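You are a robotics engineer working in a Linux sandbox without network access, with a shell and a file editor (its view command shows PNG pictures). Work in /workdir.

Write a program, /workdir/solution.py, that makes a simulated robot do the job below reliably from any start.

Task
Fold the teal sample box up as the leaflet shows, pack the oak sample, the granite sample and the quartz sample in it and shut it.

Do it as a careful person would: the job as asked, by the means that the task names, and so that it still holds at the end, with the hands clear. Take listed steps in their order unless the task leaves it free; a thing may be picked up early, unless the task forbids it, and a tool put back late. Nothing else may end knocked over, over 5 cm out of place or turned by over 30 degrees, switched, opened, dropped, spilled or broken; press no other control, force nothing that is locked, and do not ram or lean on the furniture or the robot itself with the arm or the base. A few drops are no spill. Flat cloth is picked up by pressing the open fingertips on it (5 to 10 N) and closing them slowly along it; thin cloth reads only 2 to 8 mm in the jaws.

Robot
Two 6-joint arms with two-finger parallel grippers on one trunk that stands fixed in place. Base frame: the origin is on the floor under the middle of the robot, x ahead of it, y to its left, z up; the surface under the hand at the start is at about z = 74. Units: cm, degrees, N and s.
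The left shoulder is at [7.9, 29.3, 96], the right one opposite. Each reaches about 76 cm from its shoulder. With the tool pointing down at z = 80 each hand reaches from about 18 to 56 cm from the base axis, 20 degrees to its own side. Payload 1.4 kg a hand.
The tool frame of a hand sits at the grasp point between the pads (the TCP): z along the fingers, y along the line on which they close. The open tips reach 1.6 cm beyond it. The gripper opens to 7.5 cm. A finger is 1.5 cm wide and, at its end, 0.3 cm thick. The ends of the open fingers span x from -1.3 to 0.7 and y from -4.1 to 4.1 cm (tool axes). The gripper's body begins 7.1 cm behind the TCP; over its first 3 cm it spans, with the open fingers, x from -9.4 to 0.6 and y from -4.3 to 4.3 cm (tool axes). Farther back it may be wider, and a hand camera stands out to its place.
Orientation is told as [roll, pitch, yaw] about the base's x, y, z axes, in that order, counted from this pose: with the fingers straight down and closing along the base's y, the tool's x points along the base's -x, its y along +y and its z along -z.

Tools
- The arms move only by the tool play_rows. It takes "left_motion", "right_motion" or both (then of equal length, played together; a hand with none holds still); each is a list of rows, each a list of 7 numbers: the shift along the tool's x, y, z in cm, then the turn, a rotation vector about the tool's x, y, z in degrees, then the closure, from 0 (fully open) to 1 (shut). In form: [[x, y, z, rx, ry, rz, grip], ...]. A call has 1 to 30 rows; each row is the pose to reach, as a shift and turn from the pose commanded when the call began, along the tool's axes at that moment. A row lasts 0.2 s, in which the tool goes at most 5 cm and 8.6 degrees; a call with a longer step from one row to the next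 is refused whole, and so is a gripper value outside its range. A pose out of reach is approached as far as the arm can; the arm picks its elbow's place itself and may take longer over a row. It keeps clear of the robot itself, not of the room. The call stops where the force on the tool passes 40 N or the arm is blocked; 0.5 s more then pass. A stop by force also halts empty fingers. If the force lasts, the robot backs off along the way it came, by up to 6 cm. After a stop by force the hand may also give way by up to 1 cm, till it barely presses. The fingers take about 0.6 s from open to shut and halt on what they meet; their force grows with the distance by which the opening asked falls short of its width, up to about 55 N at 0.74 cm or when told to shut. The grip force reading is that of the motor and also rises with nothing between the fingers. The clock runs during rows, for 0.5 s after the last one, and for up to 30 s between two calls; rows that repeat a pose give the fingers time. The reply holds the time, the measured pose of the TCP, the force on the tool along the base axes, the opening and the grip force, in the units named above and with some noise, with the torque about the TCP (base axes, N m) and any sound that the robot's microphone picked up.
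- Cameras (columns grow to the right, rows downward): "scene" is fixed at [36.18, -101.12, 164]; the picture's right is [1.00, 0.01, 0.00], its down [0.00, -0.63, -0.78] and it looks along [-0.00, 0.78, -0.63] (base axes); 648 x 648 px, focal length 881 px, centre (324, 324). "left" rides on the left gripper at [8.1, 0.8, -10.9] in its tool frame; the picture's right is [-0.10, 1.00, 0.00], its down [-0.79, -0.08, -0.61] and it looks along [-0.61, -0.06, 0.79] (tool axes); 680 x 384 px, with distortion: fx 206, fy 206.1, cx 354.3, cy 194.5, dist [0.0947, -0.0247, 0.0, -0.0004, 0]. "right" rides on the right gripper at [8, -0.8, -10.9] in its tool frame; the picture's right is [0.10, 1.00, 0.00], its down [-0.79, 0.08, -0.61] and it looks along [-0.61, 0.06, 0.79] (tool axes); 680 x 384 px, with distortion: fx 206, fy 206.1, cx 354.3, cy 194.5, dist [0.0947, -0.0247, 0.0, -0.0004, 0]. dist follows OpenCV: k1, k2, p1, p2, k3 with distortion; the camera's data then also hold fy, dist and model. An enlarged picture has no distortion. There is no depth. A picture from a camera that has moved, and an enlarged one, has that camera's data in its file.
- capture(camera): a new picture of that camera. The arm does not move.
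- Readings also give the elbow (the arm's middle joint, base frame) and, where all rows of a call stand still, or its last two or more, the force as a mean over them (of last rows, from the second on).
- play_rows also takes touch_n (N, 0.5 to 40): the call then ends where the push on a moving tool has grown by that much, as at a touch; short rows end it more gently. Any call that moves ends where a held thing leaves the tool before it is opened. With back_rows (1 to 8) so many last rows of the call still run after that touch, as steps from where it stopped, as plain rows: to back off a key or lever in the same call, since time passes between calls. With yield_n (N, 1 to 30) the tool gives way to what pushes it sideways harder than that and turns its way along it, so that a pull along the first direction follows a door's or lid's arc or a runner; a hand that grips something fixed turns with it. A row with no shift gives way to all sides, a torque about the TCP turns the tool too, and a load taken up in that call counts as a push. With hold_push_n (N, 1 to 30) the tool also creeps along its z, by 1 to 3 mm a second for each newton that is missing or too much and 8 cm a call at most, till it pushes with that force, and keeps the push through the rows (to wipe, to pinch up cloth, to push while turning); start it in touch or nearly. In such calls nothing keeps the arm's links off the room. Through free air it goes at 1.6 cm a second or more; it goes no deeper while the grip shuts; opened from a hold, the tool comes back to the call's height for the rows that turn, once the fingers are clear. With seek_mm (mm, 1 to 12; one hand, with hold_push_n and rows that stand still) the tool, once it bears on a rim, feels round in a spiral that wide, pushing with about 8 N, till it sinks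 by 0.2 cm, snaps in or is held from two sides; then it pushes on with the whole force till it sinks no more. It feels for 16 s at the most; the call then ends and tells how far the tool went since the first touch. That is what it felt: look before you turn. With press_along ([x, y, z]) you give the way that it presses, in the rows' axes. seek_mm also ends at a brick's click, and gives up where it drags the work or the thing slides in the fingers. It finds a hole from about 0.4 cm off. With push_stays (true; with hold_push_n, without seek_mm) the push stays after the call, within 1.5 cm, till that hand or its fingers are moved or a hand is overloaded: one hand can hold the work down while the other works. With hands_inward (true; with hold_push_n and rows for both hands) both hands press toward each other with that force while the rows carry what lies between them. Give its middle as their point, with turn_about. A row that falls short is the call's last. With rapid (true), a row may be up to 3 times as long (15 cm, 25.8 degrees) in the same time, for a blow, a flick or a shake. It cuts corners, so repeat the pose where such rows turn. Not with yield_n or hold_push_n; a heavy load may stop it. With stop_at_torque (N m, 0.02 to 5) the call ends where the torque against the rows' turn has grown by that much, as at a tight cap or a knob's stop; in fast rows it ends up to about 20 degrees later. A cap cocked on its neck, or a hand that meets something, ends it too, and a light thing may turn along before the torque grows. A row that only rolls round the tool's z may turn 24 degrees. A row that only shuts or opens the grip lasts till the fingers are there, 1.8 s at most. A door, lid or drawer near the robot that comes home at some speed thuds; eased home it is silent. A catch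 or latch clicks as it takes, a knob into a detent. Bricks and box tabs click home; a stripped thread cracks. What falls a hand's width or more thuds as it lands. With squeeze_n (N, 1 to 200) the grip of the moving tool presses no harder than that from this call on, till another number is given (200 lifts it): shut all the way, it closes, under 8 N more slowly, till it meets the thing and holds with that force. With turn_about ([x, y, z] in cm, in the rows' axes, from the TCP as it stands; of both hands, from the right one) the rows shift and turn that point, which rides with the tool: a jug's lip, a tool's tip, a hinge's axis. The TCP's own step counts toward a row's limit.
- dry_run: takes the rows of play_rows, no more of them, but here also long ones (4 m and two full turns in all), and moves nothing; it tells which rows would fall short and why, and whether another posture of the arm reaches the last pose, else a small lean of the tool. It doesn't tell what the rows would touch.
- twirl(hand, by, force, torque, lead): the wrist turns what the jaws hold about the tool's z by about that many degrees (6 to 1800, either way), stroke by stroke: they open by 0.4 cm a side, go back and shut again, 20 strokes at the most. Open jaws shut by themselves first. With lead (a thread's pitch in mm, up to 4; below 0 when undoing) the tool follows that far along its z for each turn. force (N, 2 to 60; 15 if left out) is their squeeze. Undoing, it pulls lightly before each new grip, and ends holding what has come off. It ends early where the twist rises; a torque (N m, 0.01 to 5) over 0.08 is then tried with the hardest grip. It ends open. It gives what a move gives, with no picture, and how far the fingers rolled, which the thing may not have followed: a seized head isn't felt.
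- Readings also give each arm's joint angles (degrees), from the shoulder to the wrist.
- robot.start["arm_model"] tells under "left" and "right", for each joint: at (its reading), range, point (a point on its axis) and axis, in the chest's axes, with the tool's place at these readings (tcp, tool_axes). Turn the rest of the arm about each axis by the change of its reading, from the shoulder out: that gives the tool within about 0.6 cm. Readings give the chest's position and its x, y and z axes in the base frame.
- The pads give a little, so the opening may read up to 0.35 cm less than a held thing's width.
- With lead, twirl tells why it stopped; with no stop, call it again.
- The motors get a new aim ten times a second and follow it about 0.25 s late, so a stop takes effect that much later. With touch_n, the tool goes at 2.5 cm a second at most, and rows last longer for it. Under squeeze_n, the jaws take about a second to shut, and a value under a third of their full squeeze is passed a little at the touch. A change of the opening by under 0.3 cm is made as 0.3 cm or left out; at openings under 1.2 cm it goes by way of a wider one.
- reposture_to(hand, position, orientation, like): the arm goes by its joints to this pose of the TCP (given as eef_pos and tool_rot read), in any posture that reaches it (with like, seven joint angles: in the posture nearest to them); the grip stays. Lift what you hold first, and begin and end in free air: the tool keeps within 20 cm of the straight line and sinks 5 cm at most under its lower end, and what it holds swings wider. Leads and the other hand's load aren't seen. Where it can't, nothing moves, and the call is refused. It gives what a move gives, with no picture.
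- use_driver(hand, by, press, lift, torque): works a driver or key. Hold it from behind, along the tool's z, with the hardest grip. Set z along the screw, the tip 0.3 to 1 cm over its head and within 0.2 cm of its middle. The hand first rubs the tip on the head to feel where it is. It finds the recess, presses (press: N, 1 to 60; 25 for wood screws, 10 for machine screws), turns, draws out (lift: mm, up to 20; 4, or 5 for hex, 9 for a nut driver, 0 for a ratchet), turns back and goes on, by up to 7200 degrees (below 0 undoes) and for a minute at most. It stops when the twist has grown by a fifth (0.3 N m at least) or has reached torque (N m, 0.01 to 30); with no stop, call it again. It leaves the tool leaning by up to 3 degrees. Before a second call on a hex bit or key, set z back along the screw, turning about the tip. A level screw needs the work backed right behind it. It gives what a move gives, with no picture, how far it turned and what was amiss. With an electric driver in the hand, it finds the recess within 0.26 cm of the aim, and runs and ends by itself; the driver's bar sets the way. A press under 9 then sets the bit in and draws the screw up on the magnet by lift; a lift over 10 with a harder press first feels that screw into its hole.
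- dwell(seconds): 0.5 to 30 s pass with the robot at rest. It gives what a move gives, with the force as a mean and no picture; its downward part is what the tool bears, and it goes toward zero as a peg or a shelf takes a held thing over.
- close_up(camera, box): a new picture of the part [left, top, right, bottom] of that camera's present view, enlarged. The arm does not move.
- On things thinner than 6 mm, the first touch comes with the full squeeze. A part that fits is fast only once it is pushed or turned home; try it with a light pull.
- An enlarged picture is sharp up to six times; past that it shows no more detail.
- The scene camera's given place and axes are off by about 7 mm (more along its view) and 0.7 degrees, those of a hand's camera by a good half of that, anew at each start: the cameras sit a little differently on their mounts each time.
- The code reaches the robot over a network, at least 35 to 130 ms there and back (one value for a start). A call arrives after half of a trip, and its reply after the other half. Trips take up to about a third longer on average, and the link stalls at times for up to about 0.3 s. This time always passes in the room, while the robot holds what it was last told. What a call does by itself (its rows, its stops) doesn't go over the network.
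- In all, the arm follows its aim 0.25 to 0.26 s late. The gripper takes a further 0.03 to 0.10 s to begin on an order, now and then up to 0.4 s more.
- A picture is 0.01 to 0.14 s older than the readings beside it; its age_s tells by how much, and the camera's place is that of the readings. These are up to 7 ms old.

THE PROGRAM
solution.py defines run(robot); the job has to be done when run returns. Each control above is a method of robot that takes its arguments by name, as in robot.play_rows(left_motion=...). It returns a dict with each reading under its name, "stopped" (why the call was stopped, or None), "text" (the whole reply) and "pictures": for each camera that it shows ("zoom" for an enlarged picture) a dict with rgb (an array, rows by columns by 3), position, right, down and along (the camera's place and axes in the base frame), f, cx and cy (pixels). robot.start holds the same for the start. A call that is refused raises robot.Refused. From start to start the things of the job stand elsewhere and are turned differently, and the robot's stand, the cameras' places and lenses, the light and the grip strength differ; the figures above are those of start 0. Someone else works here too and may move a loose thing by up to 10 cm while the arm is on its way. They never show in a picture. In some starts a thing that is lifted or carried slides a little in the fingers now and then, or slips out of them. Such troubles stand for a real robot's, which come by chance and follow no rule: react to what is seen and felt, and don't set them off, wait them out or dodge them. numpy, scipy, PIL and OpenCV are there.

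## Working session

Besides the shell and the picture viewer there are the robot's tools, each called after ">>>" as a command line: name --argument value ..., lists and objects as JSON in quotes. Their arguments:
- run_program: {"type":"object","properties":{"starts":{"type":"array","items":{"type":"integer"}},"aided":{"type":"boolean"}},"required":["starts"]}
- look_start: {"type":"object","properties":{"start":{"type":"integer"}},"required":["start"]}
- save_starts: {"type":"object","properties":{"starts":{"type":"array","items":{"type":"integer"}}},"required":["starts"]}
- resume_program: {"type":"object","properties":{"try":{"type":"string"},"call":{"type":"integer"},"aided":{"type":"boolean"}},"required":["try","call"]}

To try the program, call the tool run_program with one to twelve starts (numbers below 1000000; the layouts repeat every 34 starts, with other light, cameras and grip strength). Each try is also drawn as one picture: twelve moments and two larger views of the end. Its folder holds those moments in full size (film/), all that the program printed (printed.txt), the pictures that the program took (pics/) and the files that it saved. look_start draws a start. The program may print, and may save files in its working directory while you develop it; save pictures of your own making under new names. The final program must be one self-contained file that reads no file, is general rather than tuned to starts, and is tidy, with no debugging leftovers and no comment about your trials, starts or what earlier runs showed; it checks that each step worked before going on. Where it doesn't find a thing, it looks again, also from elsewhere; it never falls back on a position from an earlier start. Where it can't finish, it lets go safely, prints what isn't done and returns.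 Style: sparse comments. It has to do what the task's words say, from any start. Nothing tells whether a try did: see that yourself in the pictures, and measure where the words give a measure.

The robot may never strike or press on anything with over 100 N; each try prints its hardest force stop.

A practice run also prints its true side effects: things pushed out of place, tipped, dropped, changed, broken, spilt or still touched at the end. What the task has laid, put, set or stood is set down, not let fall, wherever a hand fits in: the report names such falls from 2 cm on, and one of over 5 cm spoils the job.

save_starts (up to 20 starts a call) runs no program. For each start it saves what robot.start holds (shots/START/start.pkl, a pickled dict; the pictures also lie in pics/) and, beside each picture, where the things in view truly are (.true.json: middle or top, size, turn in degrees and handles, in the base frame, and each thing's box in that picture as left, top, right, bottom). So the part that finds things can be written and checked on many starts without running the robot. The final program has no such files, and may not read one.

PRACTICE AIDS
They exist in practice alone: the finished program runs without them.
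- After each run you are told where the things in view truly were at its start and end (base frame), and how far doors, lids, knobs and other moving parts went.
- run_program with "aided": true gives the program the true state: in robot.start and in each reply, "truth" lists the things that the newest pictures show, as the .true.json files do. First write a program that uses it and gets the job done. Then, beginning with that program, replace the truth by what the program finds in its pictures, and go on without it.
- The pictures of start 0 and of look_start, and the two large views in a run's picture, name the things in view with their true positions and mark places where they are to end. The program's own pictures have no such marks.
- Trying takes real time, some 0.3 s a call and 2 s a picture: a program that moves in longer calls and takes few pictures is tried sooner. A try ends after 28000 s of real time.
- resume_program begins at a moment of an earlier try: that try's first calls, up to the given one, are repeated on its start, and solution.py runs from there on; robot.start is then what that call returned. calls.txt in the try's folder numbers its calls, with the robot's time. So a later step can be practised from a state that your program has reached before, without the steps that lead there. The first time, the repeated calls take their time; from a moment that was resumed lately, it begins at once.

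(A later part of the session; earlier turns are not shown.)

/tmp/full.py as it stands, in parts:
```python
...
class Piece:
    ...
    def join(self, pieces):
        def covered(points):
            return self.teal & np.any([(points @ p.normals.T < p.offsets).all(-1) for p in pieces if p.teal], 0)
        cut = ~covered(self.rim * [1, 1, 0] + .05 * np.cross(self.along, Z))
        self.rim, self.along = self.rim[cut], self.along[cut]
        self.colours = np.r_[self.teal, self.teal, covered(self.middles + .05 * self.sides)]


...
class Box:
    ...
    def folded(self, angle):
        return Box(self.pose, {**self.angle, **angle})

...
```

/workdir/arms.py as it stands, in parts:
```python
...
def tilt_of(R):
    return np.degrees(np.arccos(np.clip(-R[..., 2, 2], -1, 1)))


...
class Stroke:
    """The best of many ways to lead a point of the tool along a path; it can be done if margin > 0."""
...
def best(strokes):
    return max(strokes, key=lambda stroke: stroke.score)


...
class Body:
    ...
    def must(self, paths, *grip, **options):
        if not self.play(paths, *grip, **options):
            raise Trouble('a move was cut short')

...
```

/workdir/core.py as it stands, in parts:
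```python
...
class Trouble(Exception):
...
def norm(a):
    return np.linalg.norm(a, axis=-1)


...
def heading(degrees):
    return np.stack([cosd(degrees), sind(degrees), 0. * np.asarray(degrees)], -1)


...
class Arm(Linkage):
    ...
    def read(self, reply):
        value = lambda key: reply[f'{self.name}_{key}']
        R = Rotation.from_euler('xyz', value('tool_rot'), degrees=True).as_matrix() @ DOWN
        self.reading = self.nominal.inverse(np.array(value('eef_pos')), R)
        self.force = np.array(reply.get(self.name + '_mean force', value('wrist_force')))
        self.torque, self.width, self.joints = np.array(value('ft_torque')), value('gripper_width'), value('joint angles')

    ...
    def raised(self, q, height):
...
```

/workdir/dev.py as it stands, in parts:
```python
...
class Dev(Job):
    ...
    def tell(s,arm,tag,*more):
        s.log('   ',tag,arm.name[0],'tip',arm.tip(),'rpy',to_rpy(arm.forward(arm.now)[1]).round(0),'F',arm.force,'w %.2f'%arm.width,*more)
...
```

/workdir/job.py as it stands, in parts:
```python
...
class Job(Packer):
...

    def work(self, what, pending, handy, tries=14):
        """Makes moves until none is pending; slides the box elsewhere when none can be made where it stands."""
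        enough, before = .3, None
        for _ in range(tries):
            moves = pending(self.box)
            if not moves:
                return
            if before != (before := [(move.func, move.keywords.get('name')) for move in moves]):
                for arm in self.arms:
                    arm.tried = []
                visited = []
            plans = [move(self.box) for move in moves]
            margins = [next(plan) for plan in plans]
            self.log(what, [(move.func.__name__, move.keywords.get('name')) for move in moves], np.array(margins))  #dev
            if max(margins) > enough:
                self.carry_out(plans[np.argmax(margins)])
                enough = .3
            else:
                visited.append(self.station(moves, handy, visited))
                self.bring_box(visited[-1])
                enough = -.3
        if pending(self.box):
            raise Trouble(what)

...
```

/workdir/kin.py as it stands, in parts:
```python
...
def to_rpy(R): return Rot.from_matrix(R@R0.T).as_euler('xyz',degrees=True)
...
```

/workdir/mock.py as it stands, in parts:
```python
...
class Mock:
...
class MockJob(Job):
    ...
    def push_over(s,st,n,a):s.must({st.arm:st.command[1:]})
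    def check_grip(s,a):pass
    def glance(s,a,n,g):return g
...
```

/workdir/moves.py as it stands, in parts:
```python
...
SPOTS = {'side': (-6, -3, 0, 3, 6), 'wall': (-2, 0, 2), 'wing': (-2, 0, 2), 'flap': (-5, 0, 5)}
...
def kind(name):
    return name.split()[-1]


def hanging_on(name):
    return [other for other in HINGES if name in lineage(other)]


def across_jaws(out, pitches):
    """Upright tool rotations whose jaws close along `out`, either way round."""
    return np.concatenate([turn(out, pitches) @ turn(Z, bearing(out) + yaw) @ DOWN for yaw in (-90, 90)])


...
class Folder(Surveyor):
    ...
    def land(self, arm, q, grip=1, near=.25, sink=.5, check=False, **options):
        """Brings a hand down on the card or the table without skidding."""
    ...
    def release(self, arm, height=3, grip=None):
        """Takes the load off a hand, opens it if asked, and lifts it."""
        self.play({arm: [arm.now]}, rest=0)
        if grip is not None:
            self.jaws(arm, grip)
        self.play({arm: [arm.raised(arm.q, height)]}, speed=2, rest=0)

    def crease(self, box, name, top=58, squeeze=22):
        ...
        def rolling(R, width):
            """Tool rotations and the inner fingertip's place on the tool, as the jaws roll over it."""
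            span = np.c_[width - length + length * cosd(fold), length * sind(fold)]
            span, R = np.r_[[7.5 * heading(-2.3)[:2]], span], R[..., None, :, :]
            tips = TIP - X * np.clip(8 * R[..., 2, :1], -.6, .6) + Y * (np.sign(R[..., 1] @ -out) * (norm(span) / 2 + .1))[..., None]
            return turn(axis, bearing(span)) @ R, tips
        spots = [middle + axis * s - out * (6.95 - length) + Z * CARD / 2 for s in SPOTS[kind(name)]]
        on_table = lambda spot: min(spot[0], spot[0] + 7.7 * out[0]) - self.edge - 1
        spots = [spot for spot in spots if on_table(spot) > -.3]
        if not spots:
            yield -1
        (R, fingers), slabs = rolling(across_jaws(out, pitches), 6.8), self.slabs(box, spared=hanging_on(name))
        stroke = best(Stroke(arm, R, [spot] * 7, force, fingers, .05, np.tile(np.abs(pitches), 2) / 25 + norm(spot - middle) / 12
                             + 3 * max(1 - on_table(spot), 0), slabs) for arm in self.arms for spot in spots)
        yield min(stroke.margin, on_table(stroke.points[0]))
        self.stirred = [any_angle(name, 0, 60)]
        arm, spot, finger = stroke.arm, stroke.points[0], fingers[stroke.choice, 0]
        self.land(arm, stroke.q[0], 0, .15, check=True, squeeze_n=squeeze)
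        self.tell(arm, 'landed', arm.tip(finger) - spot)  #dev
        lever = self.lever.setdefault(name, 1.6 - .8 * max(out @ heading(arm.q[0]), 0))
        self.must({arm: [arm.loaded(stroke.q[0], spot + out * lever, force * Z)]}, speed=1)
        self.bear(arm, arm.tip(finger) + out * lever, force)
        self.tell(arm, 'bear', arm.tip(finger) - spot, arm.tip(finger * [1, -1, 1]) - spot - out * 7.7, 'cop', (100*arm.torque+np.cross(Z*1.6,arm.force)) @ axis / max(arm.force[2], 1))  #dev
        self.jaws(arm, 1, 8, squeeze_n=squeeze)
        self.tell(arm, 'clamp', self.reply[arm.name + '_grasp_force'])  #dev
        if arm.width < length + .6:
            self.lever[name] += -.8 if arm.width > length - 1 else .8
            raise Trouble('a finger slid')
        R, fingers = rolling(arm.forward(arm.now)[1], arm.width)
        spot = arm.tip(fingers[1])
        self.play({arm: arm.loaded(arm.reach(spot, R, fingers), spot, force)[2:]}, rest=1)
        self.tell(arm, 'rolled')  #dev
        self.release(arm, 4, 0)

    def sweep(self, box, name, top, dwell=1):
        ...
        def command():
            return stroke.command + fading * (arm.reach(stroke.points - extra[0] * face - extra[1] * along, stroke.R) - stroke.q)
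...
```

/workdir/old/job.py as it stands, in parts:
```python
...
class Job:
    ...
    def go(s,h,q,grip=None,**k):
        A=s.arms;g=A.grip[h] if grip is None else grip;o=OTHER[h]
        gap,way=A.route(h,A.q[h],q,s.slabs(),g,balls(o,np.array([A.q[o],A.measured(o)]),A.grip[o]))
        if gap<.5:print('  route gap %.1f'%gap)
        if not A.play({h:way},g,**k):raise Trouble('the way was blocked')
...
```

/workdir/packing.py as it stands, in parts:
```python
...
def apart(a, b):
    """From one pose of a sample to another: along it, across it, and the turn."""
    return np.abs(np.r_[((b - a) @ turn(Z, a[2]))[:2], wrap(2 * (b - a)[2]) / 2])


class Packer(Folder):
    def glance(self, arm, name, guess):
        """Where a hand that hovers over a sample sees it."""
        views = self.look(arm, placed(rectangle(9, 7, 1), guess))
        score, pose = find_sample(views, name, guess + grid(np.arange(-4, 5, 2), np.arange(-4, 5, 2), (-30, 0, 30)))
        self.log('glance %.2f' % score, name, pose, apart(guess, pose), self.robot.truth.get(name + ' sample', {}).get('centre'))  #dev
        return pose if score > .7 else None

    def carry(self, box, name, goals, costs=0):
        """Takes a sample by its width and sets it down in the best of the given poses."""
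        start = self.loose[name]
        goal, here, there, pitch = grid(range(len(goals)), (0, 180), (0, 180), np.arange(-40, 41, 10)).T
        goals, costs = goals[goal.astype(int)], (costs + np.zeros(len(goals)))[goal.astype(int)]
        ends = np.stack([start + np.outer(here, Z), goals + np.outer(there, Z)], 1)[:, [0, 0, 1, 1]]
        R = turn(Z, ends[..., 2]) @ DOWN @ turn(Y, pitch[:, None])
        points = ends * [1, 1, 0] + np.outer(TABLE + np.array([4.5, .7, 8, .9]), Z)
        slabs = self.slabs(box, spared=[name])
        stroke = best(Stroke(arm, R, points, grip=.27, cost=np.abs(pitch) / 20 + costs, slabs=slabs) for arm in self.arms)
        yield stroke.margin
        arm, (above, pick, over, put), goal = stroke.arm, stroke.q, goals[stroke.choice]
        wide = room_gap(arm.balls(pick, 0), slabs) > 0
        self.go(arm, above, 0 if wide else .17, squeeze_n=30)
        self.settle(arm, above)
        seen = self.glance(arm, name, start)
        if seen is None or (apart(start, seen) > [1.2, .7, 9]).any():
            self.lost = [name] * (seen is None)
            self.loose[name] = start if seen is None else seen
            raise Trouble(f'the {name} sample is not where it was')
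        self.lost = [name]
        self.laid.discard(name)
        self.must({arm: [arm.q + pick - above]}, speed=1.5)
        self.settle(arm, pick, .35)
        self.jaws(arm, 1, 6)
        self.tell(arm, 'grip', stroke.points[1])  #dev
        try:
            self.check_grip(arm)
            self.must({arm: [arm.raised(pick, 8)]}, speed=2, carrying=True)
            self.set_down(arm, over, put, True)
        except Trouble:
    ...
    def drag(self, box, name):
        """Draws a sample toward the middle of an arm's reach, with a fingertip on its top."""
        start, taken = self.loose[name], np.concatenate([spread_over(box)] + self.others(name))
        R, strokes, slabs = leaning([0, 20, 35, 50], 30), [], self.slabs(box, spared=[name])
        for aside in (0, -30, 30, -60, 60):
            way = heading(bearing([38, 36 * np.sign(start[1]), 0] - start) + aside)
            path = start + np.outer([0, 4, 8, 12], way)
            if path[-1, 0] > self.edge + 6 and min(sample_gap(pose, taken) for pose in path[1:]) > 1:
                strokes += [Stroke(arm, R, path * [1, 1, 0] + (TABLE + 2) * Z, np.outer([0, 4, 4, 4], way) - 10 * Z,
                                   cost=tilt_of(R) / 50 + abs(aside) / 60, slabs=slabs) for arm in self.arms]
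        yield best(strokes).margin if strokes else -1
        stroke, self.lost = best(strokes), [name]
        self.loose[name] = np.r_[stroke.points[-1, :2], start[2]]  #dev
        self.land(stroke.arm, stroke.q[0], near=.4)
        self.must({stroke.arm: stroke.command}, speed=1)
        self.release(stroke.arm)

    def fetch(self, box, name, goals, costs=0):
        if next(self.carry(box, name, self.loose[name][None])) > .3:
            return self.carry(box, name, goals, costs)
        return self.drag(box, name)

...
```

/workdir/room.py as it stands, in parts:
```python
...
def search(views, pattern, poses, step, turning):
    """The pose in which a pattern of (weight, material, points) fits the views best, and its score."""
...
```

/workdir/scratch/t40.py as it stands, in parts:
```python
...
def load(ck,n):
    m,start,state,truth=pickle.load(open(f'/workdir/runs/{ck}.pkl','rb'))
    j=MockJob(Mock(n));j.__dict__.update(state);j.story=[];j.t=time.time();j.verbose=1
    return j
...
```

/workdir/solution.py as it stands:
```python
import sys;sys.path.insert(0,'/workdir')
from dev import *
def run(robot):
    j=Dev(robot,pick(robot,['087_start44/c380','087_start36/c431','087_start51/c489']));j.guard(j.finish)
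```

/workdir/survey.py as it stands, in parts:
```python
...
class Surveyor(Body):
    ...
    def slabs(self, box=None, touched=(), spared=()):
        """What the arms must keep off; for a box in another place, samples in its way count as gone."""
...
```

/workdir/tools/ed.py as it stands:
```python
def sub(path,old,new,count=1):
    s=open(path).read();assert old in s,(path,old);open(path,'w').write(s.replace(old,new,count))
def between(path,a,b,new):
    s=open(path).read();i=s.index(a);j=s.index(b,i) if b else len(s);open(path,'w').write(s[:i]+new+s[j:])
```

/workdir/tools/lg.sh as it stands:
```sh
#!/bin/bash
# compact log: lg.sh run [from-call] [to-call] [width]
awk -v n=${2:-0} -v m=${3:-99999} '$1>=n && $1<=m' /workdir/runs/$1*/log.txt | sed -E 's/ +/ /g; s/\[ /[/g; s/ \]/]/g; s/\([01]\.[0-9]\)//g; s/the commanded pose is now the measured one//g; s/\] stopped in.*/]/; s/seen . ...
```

```bash
cd /workdir; tools/lg.sh 088 395 412 170 | grep "eased\|seated"; tools/lg.sh 088 486 780 200 | grep -v " gate \| down \| hold \|raising the" | sed -E 's/ ls [0-9]+ rs [0-9]+ lfe [0-9]+ rfe [0-9]+ lbe [0-9]+ rbe [0-9]+ fw [0-9]+ wt [0-9]+ iw [0-9]+//' | head -70
```

```text
400 eased l tip [39.1 7.7 75.3] rpy [-0. -14. 7.] F [1. 0.2 1.] w 0.90 17.6
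401 eased l tip [39.1 7.8 75.3] rpy [-0. -14. 7.] F [0.6 -0.1 1.] w 0.91 11.1
402 seated l tip [38.8 8. 74.1] rpy [0. -13. 7.] F [1.3 -0.8 17.] w 0.91 click, click
488 seen TRUE [40.5 -0.2 -173.]
494 landed r tip [53.5 -22.1 74.5] rpy [2. 25. 98.] F [-1.4 -0.3 2.] w 7.50 [0.1 0.1 0.]
499 bear r tip [52.8 -21.9 73.8] rpy [4. 24. 99.] F [5.2 0.3 27.] w 7.46 [-0.5 0.2 -0.5] [-0.6 0.3 -1.] cop -0.5
500 clamp r tip [52.8 -21.9 73.8] rpy [4. 24. 99.] F [8.3 0.7 27.] w 6.94 18.7
501 rolled r tip [50.4 -22.6 74.5] rpy [-30. 21. 85.] F [2.2 -0.7 16.2] w 1.54
511 seen TRUE [40.2 -0.1 -174.] lw 12
521 landed r tip [52.3 -20.4 74.4] rpy [3. 25. 97.] F [-0.9 -0.6 0.8] w 7.50 [-0. -0. 0.]
524 bear r tip [51.7 -20.4 73.8] rpy [4. 24. 97.] F [5.2 1.2 26.6] w 7.50 [-0.6 0.1 -0.5] [-0.6 0. -1.] cop -2.3
525 clamp r tip [53. -20.1 74.] rpy [-0. 24. 95.] F [6.7 -0.1 26.6] w 3.97 16.6
525 trouble: a finger slid
526 !! ['stopped in row 4 (right hand): the held thing left the tool; ']
538 seen TRUE [39.5 -0.3 -176.] lw 13
563 swept r tip [44. -19.5 74.2] rpy [17. -18. 73.] F [-0.9 -0.2 14.4] w 0.00 [47.2 -18.6 75.6] [2.8 0.2 12.6]
575 seen TRUE [39.7 -0.5 -177.] lw 83
593 swept r tip [45.8 -21.4 74.6] rpy [-3. 2. -40.] F [2.9 -0.7 12.4] w 0.00 [47.2 -20.9 75.6] [2.8 0.1 12.6]
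605 seen TRUE [39.7 -0.4 -177.] lw 99
605 station 1.4 [35. 5. 205.5] 6
605 bring [35. 5. 205.5] left side []
615 grip l tip [49. 3.2 75.9] rpy [1. -10. -88.] F [-0.6 0.4 0.3] w 0.24 [49.1 3.2 76.3]
626 seen TRUE [34.6 5. -155.] lw 99
632 landed r tip [35.1 -20.3 74.1] rpy [-2. 5. 115.] F [-0.6 0.7 6.6] w 7.50 [-0. 0.1 -0.1]
637 bear r tip [35. -20. 73.9] rpy [-1. 4. 117.] F [-7.8 -3. 27.6] w 7.49 [-0.3 0.6 -0.4] [-0.1 0.3 -0.5] cop -2.6
638 clamp r tip [35.1 -20. 73.9] rpy [-1. 4. 117.] F [-7.5 -2.8 27.3] w 6.62 18.6
639 rolled r tip [37.3 -18.9 74.8] rpy [31. 2. 120.] F [-7.5 -3.2 23.8] w 2.62
649 seen TRUE [34.5 5. -155.] lw 99
655 landed r tip [35. -20.4 74.3] rpy [-3. 15. 114.] F [-1. 0.8 5.] w 7.50 [-0.1 -0. -0.]
658 bear r tip [34.8 -20.1 74.] rpy [-1. 14. 116.] F [-6.3 -2.8 26.3] w 7.46 [-0.4 0.4 -0.5] [-0.2 0.1 -0.5] cop -2.2
659 clamp r tip [35. -20. 74.] rpy [-1. 14. 117.] F [-6.7 -3.4 25.3] w 6.40 17.9
660 rolled r tip [37.4 -18.9 74.8] rpy [33. 11. 126.] F [-4.1 -1.8 23.] w 2.40
670 seen TRUE [34.6 5.2 -154.] lw 99
676 landed r tip [35.6 -20.2 74.4] rpy [-3. 20. 114.] F [-1.1 1.4 4.8] w 7.46 [0.1 0. 0.]
680 bear r tip [35.3 -19.8 74.] rpy [-1. 19. 117.] F [-6.2 -2.8 27.] w 7.44 [-0.3 0.5 -0.5] [-0.1 0.3 -0.5] cop -2.1
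681 clamp r tip [35.4 -19.6 74.] rpy [-1. 19. 118.] F [-6.8 -3.8 26.9] w 6.59 17.9
682 rolled r tip [38.1 -18.4 74.7] rpy [32. 15. 129.] F [-4.5 -1.4 25.7] w 2.00
692 seen TRUE [34.7 5.4 -154.] lw 99
698 landed r tip [35.8 -20. 74.4] rpy [-3. 25. 115.] F [-0.8 0.6 4.] w 7.50 [0. 0. 0.]
703 bear r tip [35.6 -19.6 74.] rpy [-1. 24. 118.] F [-7.4 -4.2 27.8] w 7.46 [-0.3 0.5 -0.5] [-0.2 0.3 -0.6] cop -2.8
704 clamp r tip [35.6 -19.6 74.] rpy [-1. 24. 117.] F [-7.6 -3.1 28.5] w 6.40 18.5
705 rolled r tip [36.3 -19.3 75.7] rpy [40. 18. 133.] F [-8.5 -4.6 26.1] w 4.77
706 !! ['stopped in row 4 (right hand): the held thing left the tool; ']
718 seen TRUE [35. 5.7 -153.] lw 98 rw 26
725 route gap 0.3
736 swept l tip [36.9 -13.9 74.6] rpy [17. -15. -82.] F [-1.4 -2.9 7.8] w 0.00 [37.9 -13.9 75.6] [-2.5 -1.3 12.6]
748 seen TRUE [35.1 5.8 -153.] lw 98 rw 94
754 landed r tip [44. -22.3 74.] rpy [2. -0. 27.] F [0.1 -1.1 4.6] w 7.49 [0. 0. -0.2]
758 bear r tip [43.7 -22.2 73.8] rpy [3. 1. 27.] F [3.4 -6.1 26.3] w 7.49 [-0.3 0.2 -0.3] [-0.3 0.2 -0.7] cop -2.8
759 clamp r tip [43.5 -22.1 73.8] rpy [3. 1. 27.] F [3.2 -5.9 26.7] w 6.78 18.6
760 rolled r tip [43.4 -21.3 75.5] rpy [-32. 0. 27.] F [4.3 -8.1 23.9] w 5.25
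770 seen TRUE [34.6 7.2 -153.] lw 98 rw 94 f 25
```

```bash
cd /workdir; tools/lg.sh 088 797 1200 200 | sed -E 's/ ls [0-9]+ rs [0-9]+ lfe [0-9]+ rfe [0-9]+ lbe [0-9]+ rbe [0-9]+ fw [0-9]+ wt [0-9]+ iw [0-9]+//; s/leaflet.*//' | grep -v "seen\|packing the"| head -60
```

```text
813 samples {'oak': ((1.2033368170614012), ([65.1, 42.8, 101.8])), 'granite': ((1.4291866577163173), ([37.3, -41.6, 75.1])), 'quartz': ((1.5131018248320518), ([61.5, -46.4, 78.5]))} 
842 samples {'oak': ((1.2035741470839167), ([65.3, 42.8, 102.4]))} 
846 !! ['stopped in row 13 (left hand): the force on the tool passed its limit at 42 N (the readings are from after the stop); ']
846 trouble: a move was cut short
873 samples {'oak': ((1.1836508925707858), ([65.9, 42.9, 101.2]))} 
902 samples {'oak': ((1.2560485723590984), ([54.1, 40. , 102.2]))} 
908 glance 1.48 oak [55.1 40.5 100.4] [0.3 1.1 1.8] [55.3, 39.9, 75.0]
908 trouble: the oak sample is not where it was
922 glance 1.43 oak [55. 40.6 98.6] [0.1 0.1 1.8] [55.3, 39.9, 75.0]
924 grip l tip [55.1 40.5 74.5] rpy [0. -0. 101.] F [0.8 0.1 1.3] w 4.54 [55.1 40.5 74.7]
935 put l tip [34.8 7.1 74.9] rpy [0. -0. -63.] F [0.2 -0.1 8.] w 4.54 [34.7 7.2 74.9]
940 glance 1.51 oak [34.6 6.8 297.7] [0.4 0.3 0.8] [34.8, 6.8, 75.3]
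950 glance 1.51 granite [37.4 -41.9 75.1] [0.3 0.2 0.] [37.6, -41.8, 75.0]
952 grip r tip [37.4 -41.6 74.7] rpy [0. 0. -105.] F [-0.3 0.3 1.7] w 4.58 [37.3 -41.6 74.7]
961 put r tip [30. 5. 75.2] rpy [0. 0. -63.] F [-0.2 -1.8 8.5] w 4.58 [29.8 4.8 74.9]
966 glance 1.31 granite [30.5 4.7 295.1] [0.4 0.5 1.7] [29.9, 4.5, 75.3]
1003 samples {'quartz': ((1.5728840741492938), ([61.5, -46.5, 78.8]))} 
1033 samples {'quartz': ((1.5548202497919517), ([52.2, -42.1, 90.7]))} 
1037 glance 1.58 quartz [52.1 -42.6 92.] [0.5 0. 1.3] [52.0, -42.6, 75.0]
1039 grip r tip [52. -42.1 74.5] rpy [-0. 0. -89.] F [-1. 0.4 0.6] w 4.58 [52.2 -42.1 74.7]
1051 put r tip [39.8 9.9 75.1] rpy [0. 1. -63.] F [0.6 -0.7 2.2] w 4.58 [39.6 9.6 74.9]
1056 glance 1.35 quartz [40. 9. 299.] [0.7 0.1 2.2] [39.6, 8.8, 75.3]
1064 shutting the lid [('lift_lid', None)] [3.2]
1070 grip r tip [36.9 -17.7 75.8] rpy [-0. -20. 117.] F [-0.3 -0.2 0.9] w 0.26 [37. -17.7 75.8]
1081 shutting the lid [('shut', None)] [1.1]
1089 swung r tip [34.5 7.2 83.9] rpy [2. 20. -59.] F [0.3 -0.3 1.8] w 0.00 [34.6 7.2 83.3]
1090 TRUE [34.4 7.3 -154.] bw 91 l 59 lw 98 rw 90 f 74
1095 tuck l tip [31.7 13. 83.3] rpy [-16. 12. 36.] F [-1.7 2.1 0.3] w 0.00 [31.7 13.1 83.2]
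1096 TRUE [34.4 7.3 -154.] bw 90 l 60 lw 98 rw 90 f 108
1097 lower r tip [34.4 7.5 82.2] rpy [2. 20. -59.] F [-0.2 -0.7 2.7] w 0.00 [34.3 7.7 81.9]
1097 tuck l tip [31.9 13.3 81.3] rpy [-17. 11. 36.] F [-1.2 1.6 0.5] w 0.00 [31.4 13.7 80.8]
1098 TRUE [34.4 7.3 -154.] bw 86 l 76 lw 98 rw 90 f 110
1099 lower r tip [34.2 7.7 81.1] rpy [2. 20. -59.] F [-0.1 -0.7 5.] w 0.00 [34.2 8. 80.8]
1099 tuck l tip [31.7 13.7 80.4] rpy [-16. 11. 36.] F [-1.2 2.2 -0.7] w 0.00 [31.3 13.9 80.2]
1100 TRUE [34.4 7.3 -154.] bw 86 l 82 lw 98 rw 90 f 108
1101 route gap -0.1
1104 pressed r tip [34. 7.1 78.9] rpy [0. 18. -60.] F [0. -0.7 15.5] w 0.00 [34.1 8.1 79.2]
1105 TRUE [34.4 7.3 -154.] bw 88 l 94 lw 98 rw 90 f 85
```

```bash
cd /workdir; cat > tools/s1.py <<'E'
import glob,re,sys,numpy as np
num=lambda s:[float(x) for x in re.findall(r'-?\d+\.?\d*',s)]
rows=[]
for f in sorted(glob.glob('/workdir/runs/*/log.txt')):
    run=f.split('/')[-2]
    if int(run[:3])<int(sys.argv[1]):continue
    L=open(f).read().split('\n')
    for i,l in enumerate(L):
        if '> crease' not in l:continue
        name=l.split('crease ')[1];sh=''.join(w[0] for w in name.split());d={}
        for m in L[i+1:i+14]:
            for k in('bear','clamp','rolled','seen'):
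                if ' '+k+' ' in m and k not in d:d[k]=m
            if 'seen' in d:break
        if not all(k in d for k in('bear','clamp','seen')) or 'cop' not in d['bear'] or 'TRUE' not in d['seen']:continue
        b=d['bear'];v=re.findall(r'\[([^]]*)\]',b);tip,rpy,F,inn,out=[np.array(num(x)) for x in v[:5]]
        side=1 if ' bear l' in b else -1;h=tip[:2]-[6,30*side];h/=np.linalg.norm(h)
        tb=num(d['seen'].split('TRUE')[1].split(']')[0]);o=np.radians(tb[2]+{'ls':180,'rs':0,'iw':-90,'lw':180,'rw':0,'f':90}[sh]);o=np.array([np.cos(o),np.sin(o)])
        r=re.search(r' %s (-?\d+)'%sh,d['seen'].split('TRUE')[1]);res=int(r[1]) if r else 0
        w=float(re.search(r' w ([\d.]+)',d['clamp'])[1]);g=float(d['clamp'].split()[-1]);w2=float(re.search(r' w ([\d.]+)',d['rolled'])[1]) if 'rolled' in d else -1
        rows.append((o@h,'%s %-2s rad %5.2f reach %2.0f pitch %3.0f cop %4.1f dz %4.1f Fin %4.1f w %.2f g %4.1f w2 %4.1f -> %d %s'%(run[:3]+'/'+run[9:],sh,o@h,np.linalg.norm(tip[:2]-[6,30*side]),rpy[1],float(b.split('cop')[1]),out[2]-inn[2],F[:2]@o,w,g,w2,res,'' if res>15 else '***')))
print('\n'.join(r[1] for r in sorted(rows) if len(sys.argv)<3 or '***' in r[1]));print(len(rows),sum('***' in r[1] for r in rows))
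E
python tools/s1.py 79
```

```text
084/13 ls rad -1.00 reach 26 pitch  -1 cop -3.7 dz -0.2 Fin  8.8 w 6.53 g 19.6 w2  4.0 -> 25 
088/44 rw rad -0.99 reach 31 pitch   4 cop -2.6 dz -0.1 Fin  8.3 w 6.62 g 18.6 w2  2.6 -> 0 ***
088/44 rw rad -0.99 reach 31 pitch  19 cop -2.1 dz  0.0 Fin  6.8 w 6.59 g 17.9 w2  2.0 -> 0 ***
088/44 rw rad -0.99 reach 30 pitch  14 cop -2.2 dz  0.0 Fin  6.9 w 6.40 g 17.9 w2  2.4 -> 0 ***
088/44 rw rad -0.99 reach 31 pitch  24 cop -2.8 dz -0.1 Fin  8.5 w 6.40 g 18.5 w2  4.8 -> 26 
086/21 lw rad -0.98 reach 29 pitch  -1 cop -1.9 dz -0.2 Fin  7.7 w 6.80 g 17.7 w2  5.6 -> 26 
085/13 lw rad -0.97 reach 30 pitch  14 cop -1.4 dz -0.2 Fin  6.5 w 6.58 g 19.1 w2  5.2 -> 26 
087/52 iw rad -0.62 reach 41 pitch -24 cop -1.2 dz -0.2 Fin  6.2 w 6.61 g 17.9 w2  4.3 -> 22 
084/9 ls rad -0.54 reach 38 pitch -20 cop -1.4 dz -0.2 Fin  6.9 w 6.88 g 18.3 w2  5.6 -> 26 
084/9 iw rad -0.42 reach 33 pitch -10 cop -2.2 dz -0.4 Fin  5.6 w 6.73 g 19.1 w2  4.7 -> 22 
084/6 iw rad -0.42 reach 34 pitch -15 cop -1.9 dz -0.9 Fin  6.9 w 6.55 g 17.8 w2  5.6 -> 22 
087/36 iw rad -0.42 reach 35 pitch -24 cop -1.9 dz  0.2 Fin  7.6 w 6.68 g 17.7 w2  4.4 -> 20 
084/13 iw rad -0.38 reach 34 pitch -10 cop -2.0 dz  0.1 Fin  5.2 w 6.54 g 19.1 w2  4.7 -> 21 
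084/21 iw rad -0.28 reach 35 pitch -10 cop -2.6 dz -0.2 Fin  8.1 w 6.80 g 17.7 w2  5.8 -> 23 
084/21 ls rad -0.19 reach 45 pitch -14 cop -2.2 dz -0.1 Fin  5.4 w 6.64 g 18.1 w2  5.0 -> 26 
086/21 f  rad -0.18 reach 37 pitch   0 cop -1.6 dz -0.4 Fin  6.8 w 6.56 g 17.7 w2  5.4 -> 26 
087/51 iw rad -0.17 reach 36 pitch -10 cop -2.1 dz  0.2 Fin  7.2 w 6.70 g 19.0 w2  5.5 -> 22 
087/44 iw rad -0.17 reach 44 pitch  -9 cop -2.3 dz -0.3 Fin  8.3 w 6.66 g 19.5 w2  5.1 -> 20 
087/36 ls rad -0.16 reach 46 pitch -19 cop -1.7 dz -0.2 Fin  7.4 w 6.49 g 17.6 w2  4.4 -> 24 
087/51 rs rad -0.15 reach 43 pitch -10 cop -2.1 dz -0.2 Fin  5.0 w 6.54 g 19.6 w2  5.0 -> 19 
084/6 rs rad -0.10 reach 46 pitch -14 cop -1.8 dz -0.1 Fin  7.0 w 6.55 g 18.3 w2  5.1 -> 26 
083/25 f  rad  0.03 reach 40 pitch  -4 cop -2.6 dz -0.4 Fin  6.7 w 6.69 g 17.6 w2  5.6 -> 26 
087/44 rs rad  0.07 reach 51 pitch -18 cop -2.2 dz -0.3 Fin  7.9 w 6.51 g 18.5 w2  4.8 -> 23 
085/13 f  rad  0.10 reach 36 pitch   0 cop -2.6 dz -0.3 Fin  7.4 w 6.58 g 18.5 w2  5.1 -> 26 
088/44 f  rad  0.26 reach 38 pitch   1 cop -2.8 dz -0.4 Fin  7.0 w 6.78 g 18.6 w2  5.2 -> 25 
084/13 rs rad  0.41 reach 50 pitch -14 cop -2.5 dz -0.3 Fin  5.1 w 4.70 g 19.2 w2 -1.0 -> 12 ***
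084/13 rs rad  0.45 reach 51 pitch -13 cop -2.3 dz -0.4 Fin  7.0 w 4.67 g 19.8 w2 -1.0 -> 8 ***
084/6 ls rad  0.46 reach 52 pitch -14 cop -2.3 dz -0.5 Fin  7.3 w 6.38 g 17.1 w2  4.0 -> 22 
084/13 rs rad  0.46 reach 51 pitch -13 cop -2.3 dz -0.3 Fin  7.1 w 6.16 g 20.2 w2  2.3 -> 10 ***
084/6 ls rad  0.52 reach 54 pitch -20 cop -1.1 dz -0.3 Fin  5.9 w 0.00 g  0.0 w2 -1.0 -> 0 ***
084/21 rs rad  0.58 reach 54 pitch -20 cop -1.2 dz -0.5 Fin  5.1 w 6.36 g 17.5 w2  0.0 -> 18 
087/51 ls rad  0.63 reach 45 pitch  -0 cop -2.5 dz -0.5 Fin  7.8 w 6.82 g 19.8 w2  4.3 -> 25 
084/9 rs rad  0.65 reach 45 pitch   1 cop  2.7 dz -0.4 Fin  3.3 w 6.79 g 20.1 w2  5.5 -> 23 
087/44 ls rad  0.66 reach 44 pitch   1 cop  0.9 dz -0.5 Fin  3.7 w 6.86 g 18.9 w2  4.7 -> 24 
087/52 rs rad  0.68 reach 44 pitch   5 cop -1.9 dz -0.4 Fin  5.9 w 6.85 g 17.0 w2  5.8 -> 26 
087/36 rs rad  0.87 reach 47 pitch   0 cop -2.9 dz -0.4 Fin  6.4 w 6.80 g 21.0 w2  3.2 -> 10 ***
087/36 rs rad  0.88 reach 47 pitch   5 cop -3.1 dz -0.4 Fin  8.7 w 6.42 g 18.3 w2  4.3 -> 28 
086/21 rw rad  0.94 reach 40 pitch   9 cop -2.6 dz -0.4 Fin  6.9 w 6.44 g 17.6 w2  5.2 -> 26 
085/13 rw rad  0.96 reach 38 pitch  15 cop -2.2 dz -0.4 Fin  6.2 w 6.42 g 18.1 w2  5.1 -> 26 
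088/44 lw rad  0.99 reach 47 pitch  24 cop -2.3 dz -0.5 Fin  5.3 w 3.97 g 16.6 w2 -1.0 -> 13 ***
088/44 lw rad  1.00 reach 47 pitch  24 cop -0.5 dz -0.5 Fin  5.2 w 6.94 g 18.7 w2  1.5 -> 12 ***
41 10
```

```bash
cd /workdir; head -2 runs/088_start44/calls.txt; grep -n "^81[0-9] \|^84[0-9] " runs/088_start44/calls.txt | tr '\n' ';'; awk '$1>=813 && $1<=905' runs/088_start44/log.txt | grep -v "seen\|samples {" | cut -c1-200; ls runs/088_start44/*.pkl | tr '\n' ' '
cat > scratch/t41.py <<'E'
import sys;sys.path.insert(0,'/workdir')
from mock import *
m,start,state,truth=pickle.load(open('/workdir/runs/088_start44/folded.pkl','rb'))
j=MockJob(Mock(10));j.__dict__.update(state);j.story=[];j.t=time.time()
for a in j.arms:a.tried=[]
for name,p in (('oak',[65.1,42.8,101.8]),('oak',[65.3,42.8,102.4]),('oak',[65.9,42.9,101.2]),('quartz',[61.5,-46.4,78.5]),('quartz',[61.5,-46.5,78.8])):
    j.loose[name]=np.array(p);mv=j.drag(j.box,name);mg=next(mv);st=best(mv.gi_frame.f_locals['strokes']);a=st.arm
    print(name,mg,st.q[0],to_rpy(st.R[0]).round(),tilt_of(st.R[0]).round(),'z',st.R[0][:,2],'x',st.R[0][:,0],st.points[-1]-st.points[0],a.tip(q=st.command)-st.points)
    a.tried.append(a.raised(st.q[0],1.5))
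E
python scratch/t41.py
```

```text
1 2.5 s play_rows
2 2.6 s close_up
810:810 1303.1 s close_up;811:811 1303.2 s close_up;812:812 1303.4 s close_up;813:813 1305.8 s play_rows;814:814 1313.1 s play_rows;815:815 1314.5 s play_rows;816:816 1316.0 s play_rows;817:817 1321.8 s play_rows;818:818 1322.8 s play_rows;819:819 1323.9 s play_rows;840:840 1336.7 s close_up;841:841 1336.8 s close_up;842:842 1339.1 s play_rows;843:843 1345.1 s play_rows;844:844 1346.5 s play_rows;845:845 1348.0 s play_rows;846:846 1351.2 s play_rows;847:847 1352.0 s play_rows;848:848 1353.3 s play_rows;849:849 1357.1 s play_rows;813 packing the samples [('fetch', 'oak')] [2.5]
813 > drag oak
842 packing the samples [('fetch', 'oak')] [2.6]
842 > drag oak
846   !! ['stopped in row 13 (left hand): the force on the tool passed its limit at 42 N (the readings are from after the stop); the commanded pose is now the measured one'] stopped in row 13 (left ha
846 trouble: a move was cut short
873 packing the samples [('fetch', 'oak')] [2.1]
873 > drag oak
902 packing the samples [('fetch', 'oak')] [2.]
902 > carry oak
runs/088_start44/c1003.pkl runs/088_start44/c1033.pkl runs/088_start44/c1064.pkl runs/088_start44/c1081.pkl runs/088_start44/c1114.pkl runs/088_start44/c416.pkl runs/088_start44/c440.pkl runs/088_start44/c464.pkl runs/088_start44/c488.pkl runs/088_start44/c511.pkl runs/088_start44/c538.pkl runs/088_start44/c575.pkl runs/088_start44/c605.pkl runs/088_start44/c626.pkl runs/088_start44/c649.pkl runs/088_start44/c670.pkl runs/088_start44/c692.pkl runs/088_start44/c718.pkl runs/088_start44/c748.pkl runs/088_start44/c770.pkl runs/088_start44/c797.pkl runs/088_start44/c842.pkl runs/088_start44/c873.pkl runs/088_start44/c902.pkl runs/088_start44/c918.pkl runs/088_start44/c947.pkl runs/088_start44/c973.pkl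 runs/088_start44/ears.pkl runs/088_start44/folded.pkl runs/088_start44/packed.pkl runs/088_start44/shots.pkl runs/088_start44/sides.pkl runs/088_start44/start.pkl runs/088_start44/wall.pkl oak 2.4532539821064745 [ 25.5  73.9  38.8  33.3  39.2 -46.9] [-50.   0.  60.] 50.0 z [ 0.7 -0.4 -0.6] x [-0.5 -0.9  0. ] [-11.6  -2.9   0. ] [[-4.2 -0.2 -7.1]
 [-4.8 -1.2 -6.1]
 [-5.4 -1.4 -6.2]
 [-5.7 -1.5 -5.9]]
oak 2.5661316754125236 [ 26.3  73.1  44.6  28.8  39.6 -76. ] [-46.  23.  80.] 50.0 z [ 0.7 -0.4 -0.6] x [-0.2 -0.9  0.4] [-11.6  -2.9   0. ] [[-3.9 -0.3 -7. ]
 [-4.5 -1.2 -6.2]
 [-5.1 -1.4 -6.4]
 [-5.4 -1.6 -6.2]]
oak 2.0739780320673695 [  23.6   73.3   35.8   48.3   27.5 -102. ] [-19.  30. 115.] 35.0 z [ 0.5 -0.3 -0.8] x [ 0.4 -0.8  0.5] [-11.6  -2.9   0. ] [[-4.4 -0.3 -6.6]
 [-4.8 -1.  -5.5]
 [-5.3 -1.2 -5.5]
 [-5.8 -1.4 -5.5]]
quartz 2.836890613654938 [-30.9  71.8  42.3  35.8 -42.   40.9] [ 50.   0. -60.] 50.0 z [ 0.7  0.4 -0.6] x [-0.5  0.9 -0. ] [-11.    4.9   0. ] [[-3.7  0.3 -6.6]
 [-5.1  1.8 -6.4]
 [-5.4  1.9 -6. ]
 [-5.2  1.9 -5.4]]
quartz 2.409132981674877 [ -4.7  70.6  38.9  48.8  28.1 -70.2] [-31.  17.  55.] 35.0 z [ 0.3 -0.5 -0.8] x [-0.5 -0.8  0.3] [-11.    4.9   0. ] [[-3.8  2.  -6.4]
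 [-5.2  2.  -5.8]
 [-5.9  2.1 -5.8]
 [-5.8  2.  -5.3]]
```

```bash
cd /workdir; python - <<'E'
import sys;sys.path.insert(0,'tools')
from ed import *
sub('packing.py','''        seen = self.glance(arm, name, start)
        if seen is None or (apart(start, seen) > [1.2, .7, 9]).any():
            self.lost = [name] * (seen is None)
            self.loose[name] = start if seen is None else seen
            raise Trouble(f'the {name} sample is not where it was')
        self.lost = [name]
        self.laid.discard(name)
''','''        self.check_place(arm, name)
''')
sub('packing.py','''    def carry(self''','''    def check_place(self, arm, name):
        """A last look before touching a sample; from then on it has to be found again."""
        start, seen = self.loose[name], self.glance(arm, name, self.loose[name])
        if seen is not None and (apart(start, seen) < [1.2, .7, 9]).all():
            self.lost = [name]
            return self.laid.discard(name)
        self.loose[name], self.lost = (start, [name]) if seen is None else (seen, [])
        raise Trouble(f'the {name} sample is not where it was')

    def carry(self''')
between('packing.py','''                strokes += [Stroke(arm, R, path * [1, 1, 0]''','''    def fetch''','''                strokes += [Stroke(arm, R, path * [1, 1, 0] + (TABLE + 2) * Z - .8 * way, np.outer([0, 4, 4, 4], way) - 8 * Z,
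                                   cost=(tilt_of(R) / 40) ** 2 + abs(aside) / 60, slabs=slabs) for arm in self.arms]
        yield best(strokes).margin if strokes else -1
        stroke = best(strokes)
        arm = stroke.arm
        self.go(arm, arm.raised(stroke.q[0], 2), 1)
        self.check_place(arm, name)
        self.loose[name] = np.r_[stroke.points[-1, :2], start[2]]  #dev
        self.land(arm, stroke.q[0], near=.3)
        self.tell(arm, 'landed', stroke.points[0])  #dev
        self.must({arm: stroke.command[:1]}, speed=1)
        self.tell(arm, 'pressing', stroke.points[0])  #dev
        if arm.tip()[2] < TABLE + 1:
            raise Trouble(f'the finger slid off the {name} sample')
        self.must({arm: stroke.command[1:]}, speed=1)
        self.tell(arm, 'dragged', stroke.points[-1])  #dev
        self.release(arm)

''')
sub('moves.py','1.6 - .8 * max(out @ heading(arm.q[0]), 0)','1.6 - .7 * out @ heading(arm.q[0])')
sub('moves.py','''        self.tell(arm, 'rolled')  #dev
''','''        self.tell(arm, 'rolled')  #dev
        self.lever[name] += .5 * (out @ heading(arm.q[0]) < .3)
''')
sub('moves.py','''+ 3 * max(1 - on_table(spot), 0), slabs)''','''+ 3 * max(1 - on_table(spot), 0) + max((spot - arm.shoulder) @ out - 15, 0) * max(norm((spot - arm.shoulder)[:2]) - 41, 0) / 200, slabs)''')
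sub('job.py','tries=14','tries=20')
E
sed -n '/def crease(self/,/def sweep/p' moves.py | grep -v "#dev"; cat tools/devsol.py tools/build.py
```

```text
    def crease(self, box, name, top=58, squeeze=22):
        """Starts a fold: one finger holds the card down behind the crease while the other lifts the cut edge."""
        middle, axis, out, _ = box.crease(name)
        length, fold, pitches, force = PANELS[name][3], np.linspace(0, top, 6), np.arange(-25, 26, 5.), -27 * Z - 7 * out

        def rolling(R, width):
            """Tool rotations and the inner fingertip's place on the tool, as the jaws roll over it."""
            span = np.c_[width - length + length * cosd(fold), length * sind(fold)]
            span, R = np.r_[[7.5 * heading(-2.3)[:2]], span], R[..., None, :, :]
            tips = TIP - X * np.clip(8 * R[..., 2, :1], -.6, .6) + Y * (np.sign(R[..., 1] @ -out) * (norm(span) / 2 + .1))[..., None]
            return turn(axis, bearing(span)) @ R, tips
        spots = [middle + axis * s - out * (6.95 - length) + Z * CARD / 2 for s in SPOTS[kind(name)]]
        on_table = lambda spot: min(spot[0], spot[0] + 7.7 * out[0]) - self.edge - 1
        spots = [spot for spot in spots if on_table(spot) > -.3]
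        if not spots:
            yield -1
        (R, fingers), slabs = rolling(across_jaws(out, pitches), 6.8), self.slabs(box, spared=hanging_on(name))
        stroke = best(Stroke(arm, R, [spot] * 7, force, fingers, .05, np.tile(np.abs(pitches), 2) / 25 + norm(spot - middle) / 12
                             + 3 * max(1 - on_table(spot), 0) + max((spot - arm.shoulder) @ out - 15, 0) * max(norm((spot - arm.shoulder)[:2]) - 41, 0) / 200, slabs) for arm in self.arms for spot in spots)
        yield min(stroke.margin, on_table(stroke.points[0]))
        self.stirred = [any_angle(name, 0, 60)]
        arm, spot, finger = stroke.arm, stroke.points[0], fingers[stroke.choice, 0]
        self.land(arm, stroke.q[0], 0, .15, check=True, squeeze_n=squeeze)
        lever = self.lever.setdefault(name, 1.6 - .7 * out @ heading(arm.q[0]))
        self.must({arm: [arm.loaded(stroke.q[0], spot + out * lever, force * Z)]}, speed=1)
        self.bear(arm, arm.tip(finger) + out * lever, force)
        self.jaws(arm, 1, 8, squeeze_n=squeeze)
        if arm.width < length + .6:
            self.lever[name] += -.8 if arm.width > length - 1 else .8
            raise Trouble('a finger slid')
        R, fingers = rolling(arm.forward(arm.now)[1], arm.width)
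        spot = arm.tip(fingers[1])
        self.play({arm: arm.loaded(arm.reach(spot, R, fingers), spot, force)[2:]}, rest=1)
        self.lever[name] += .5 * (out @ heading(arm.q[0]) < .3)
        self.release(arm, 4, 0)

    def sweep(self, box, name, top, dwell=1):
import sys;sys.path.insert(0,'/workdir')
from dev import *
def run(robot):
    j=Dev(robot);j.guard(lambda:(j.study(),j.mark('study'),j.finish()))
"""Concatenates the modules into a self-contained program.  python tools/build.py [out]"""
import re,sys
out=[]
for name in 'core box sight room arms survey moves packing job'.split():
    lines=[l for l in open(f'/workdir/{name}.py').read().split('\n') if not l.rstrip().endswith('#dev') and not re.match(r'from \w+ import \*',l)]
    out.append('\n'.join(lines).strip('\n'))
open(sys.argv[1] if len(sys.argv)>1 else '/workdir/solution.py','w').write('\n\n\n'.join(out)+'\n')
```

```bash
cd /workdir; python - <<'E'
import sys;sys.path.insert(0,'tools')
from ed import *
between('moves.py','''        spots = [middle + axis * s - out * (6.95 - length)''','''        yield min(stroke.margin, on_table''','''
        def on_table(spot):
            return min(spot[0], spot[0] + 7.7 * out[0]) - self.edge - 1

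        def cost(arm, spot):
            reach = (spot - arm.shoulder) * [1, 1, 0]
            stretched = max(reach @ out - 15, 0) * max(norm(reach) - 41, 0) / 200
            return np.tile(np.abs(pitches), 2) / 25 + norm(spot - middle) / 12 + 3 * max(1 - on_table(spot), 0) + stretched
        spots = [middle + axis * s - out * (6.95 - length) + Z * CARD / 2 for s in SPOTS[kind(name)]]
        spots = [spot for spot in spots if on_table(spot) > -.3]
        if not spots:
            yield -1
        (R, fingers), slabs = rolling(across_jaws(out, pitches), 6.8), self.slabs(box, spared=hanging_on(name))
        stroke = best(Stroke(arm, R, [spot] * 7, force, fingers, .05, cost(arm, spot), slabs) for arm in self.arms for spot in spots)
''')
sub('mock.py','''    def check_grip''','''    def check_place(s,a,n):pass
    def check_grip''')
E
export OMP_NUM_THREADS=1; python mock.py 18; cp tools/devsol.py solution.py
```

```text
18 ok 57s carry-granite cr-iw (39,0,22) cr-rs sw-rs (40,0,37) cr-ls sw-ls (40,0,8) tu-rfe (41,0,-8) tu-lfe ro- tu-lbe (36,0,2) tu-rbe cr-rw sw-rw (35,-11,-26) cr-lw sw-lw cr-f sw-f trouble: the finger slid off the oak sample dr-o carry-oak carry-granite trouble: the finger slid off the quartz sample dr-q trouble: the finger slid off the quartz sample dr-q carry-quartz li- sh-
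```

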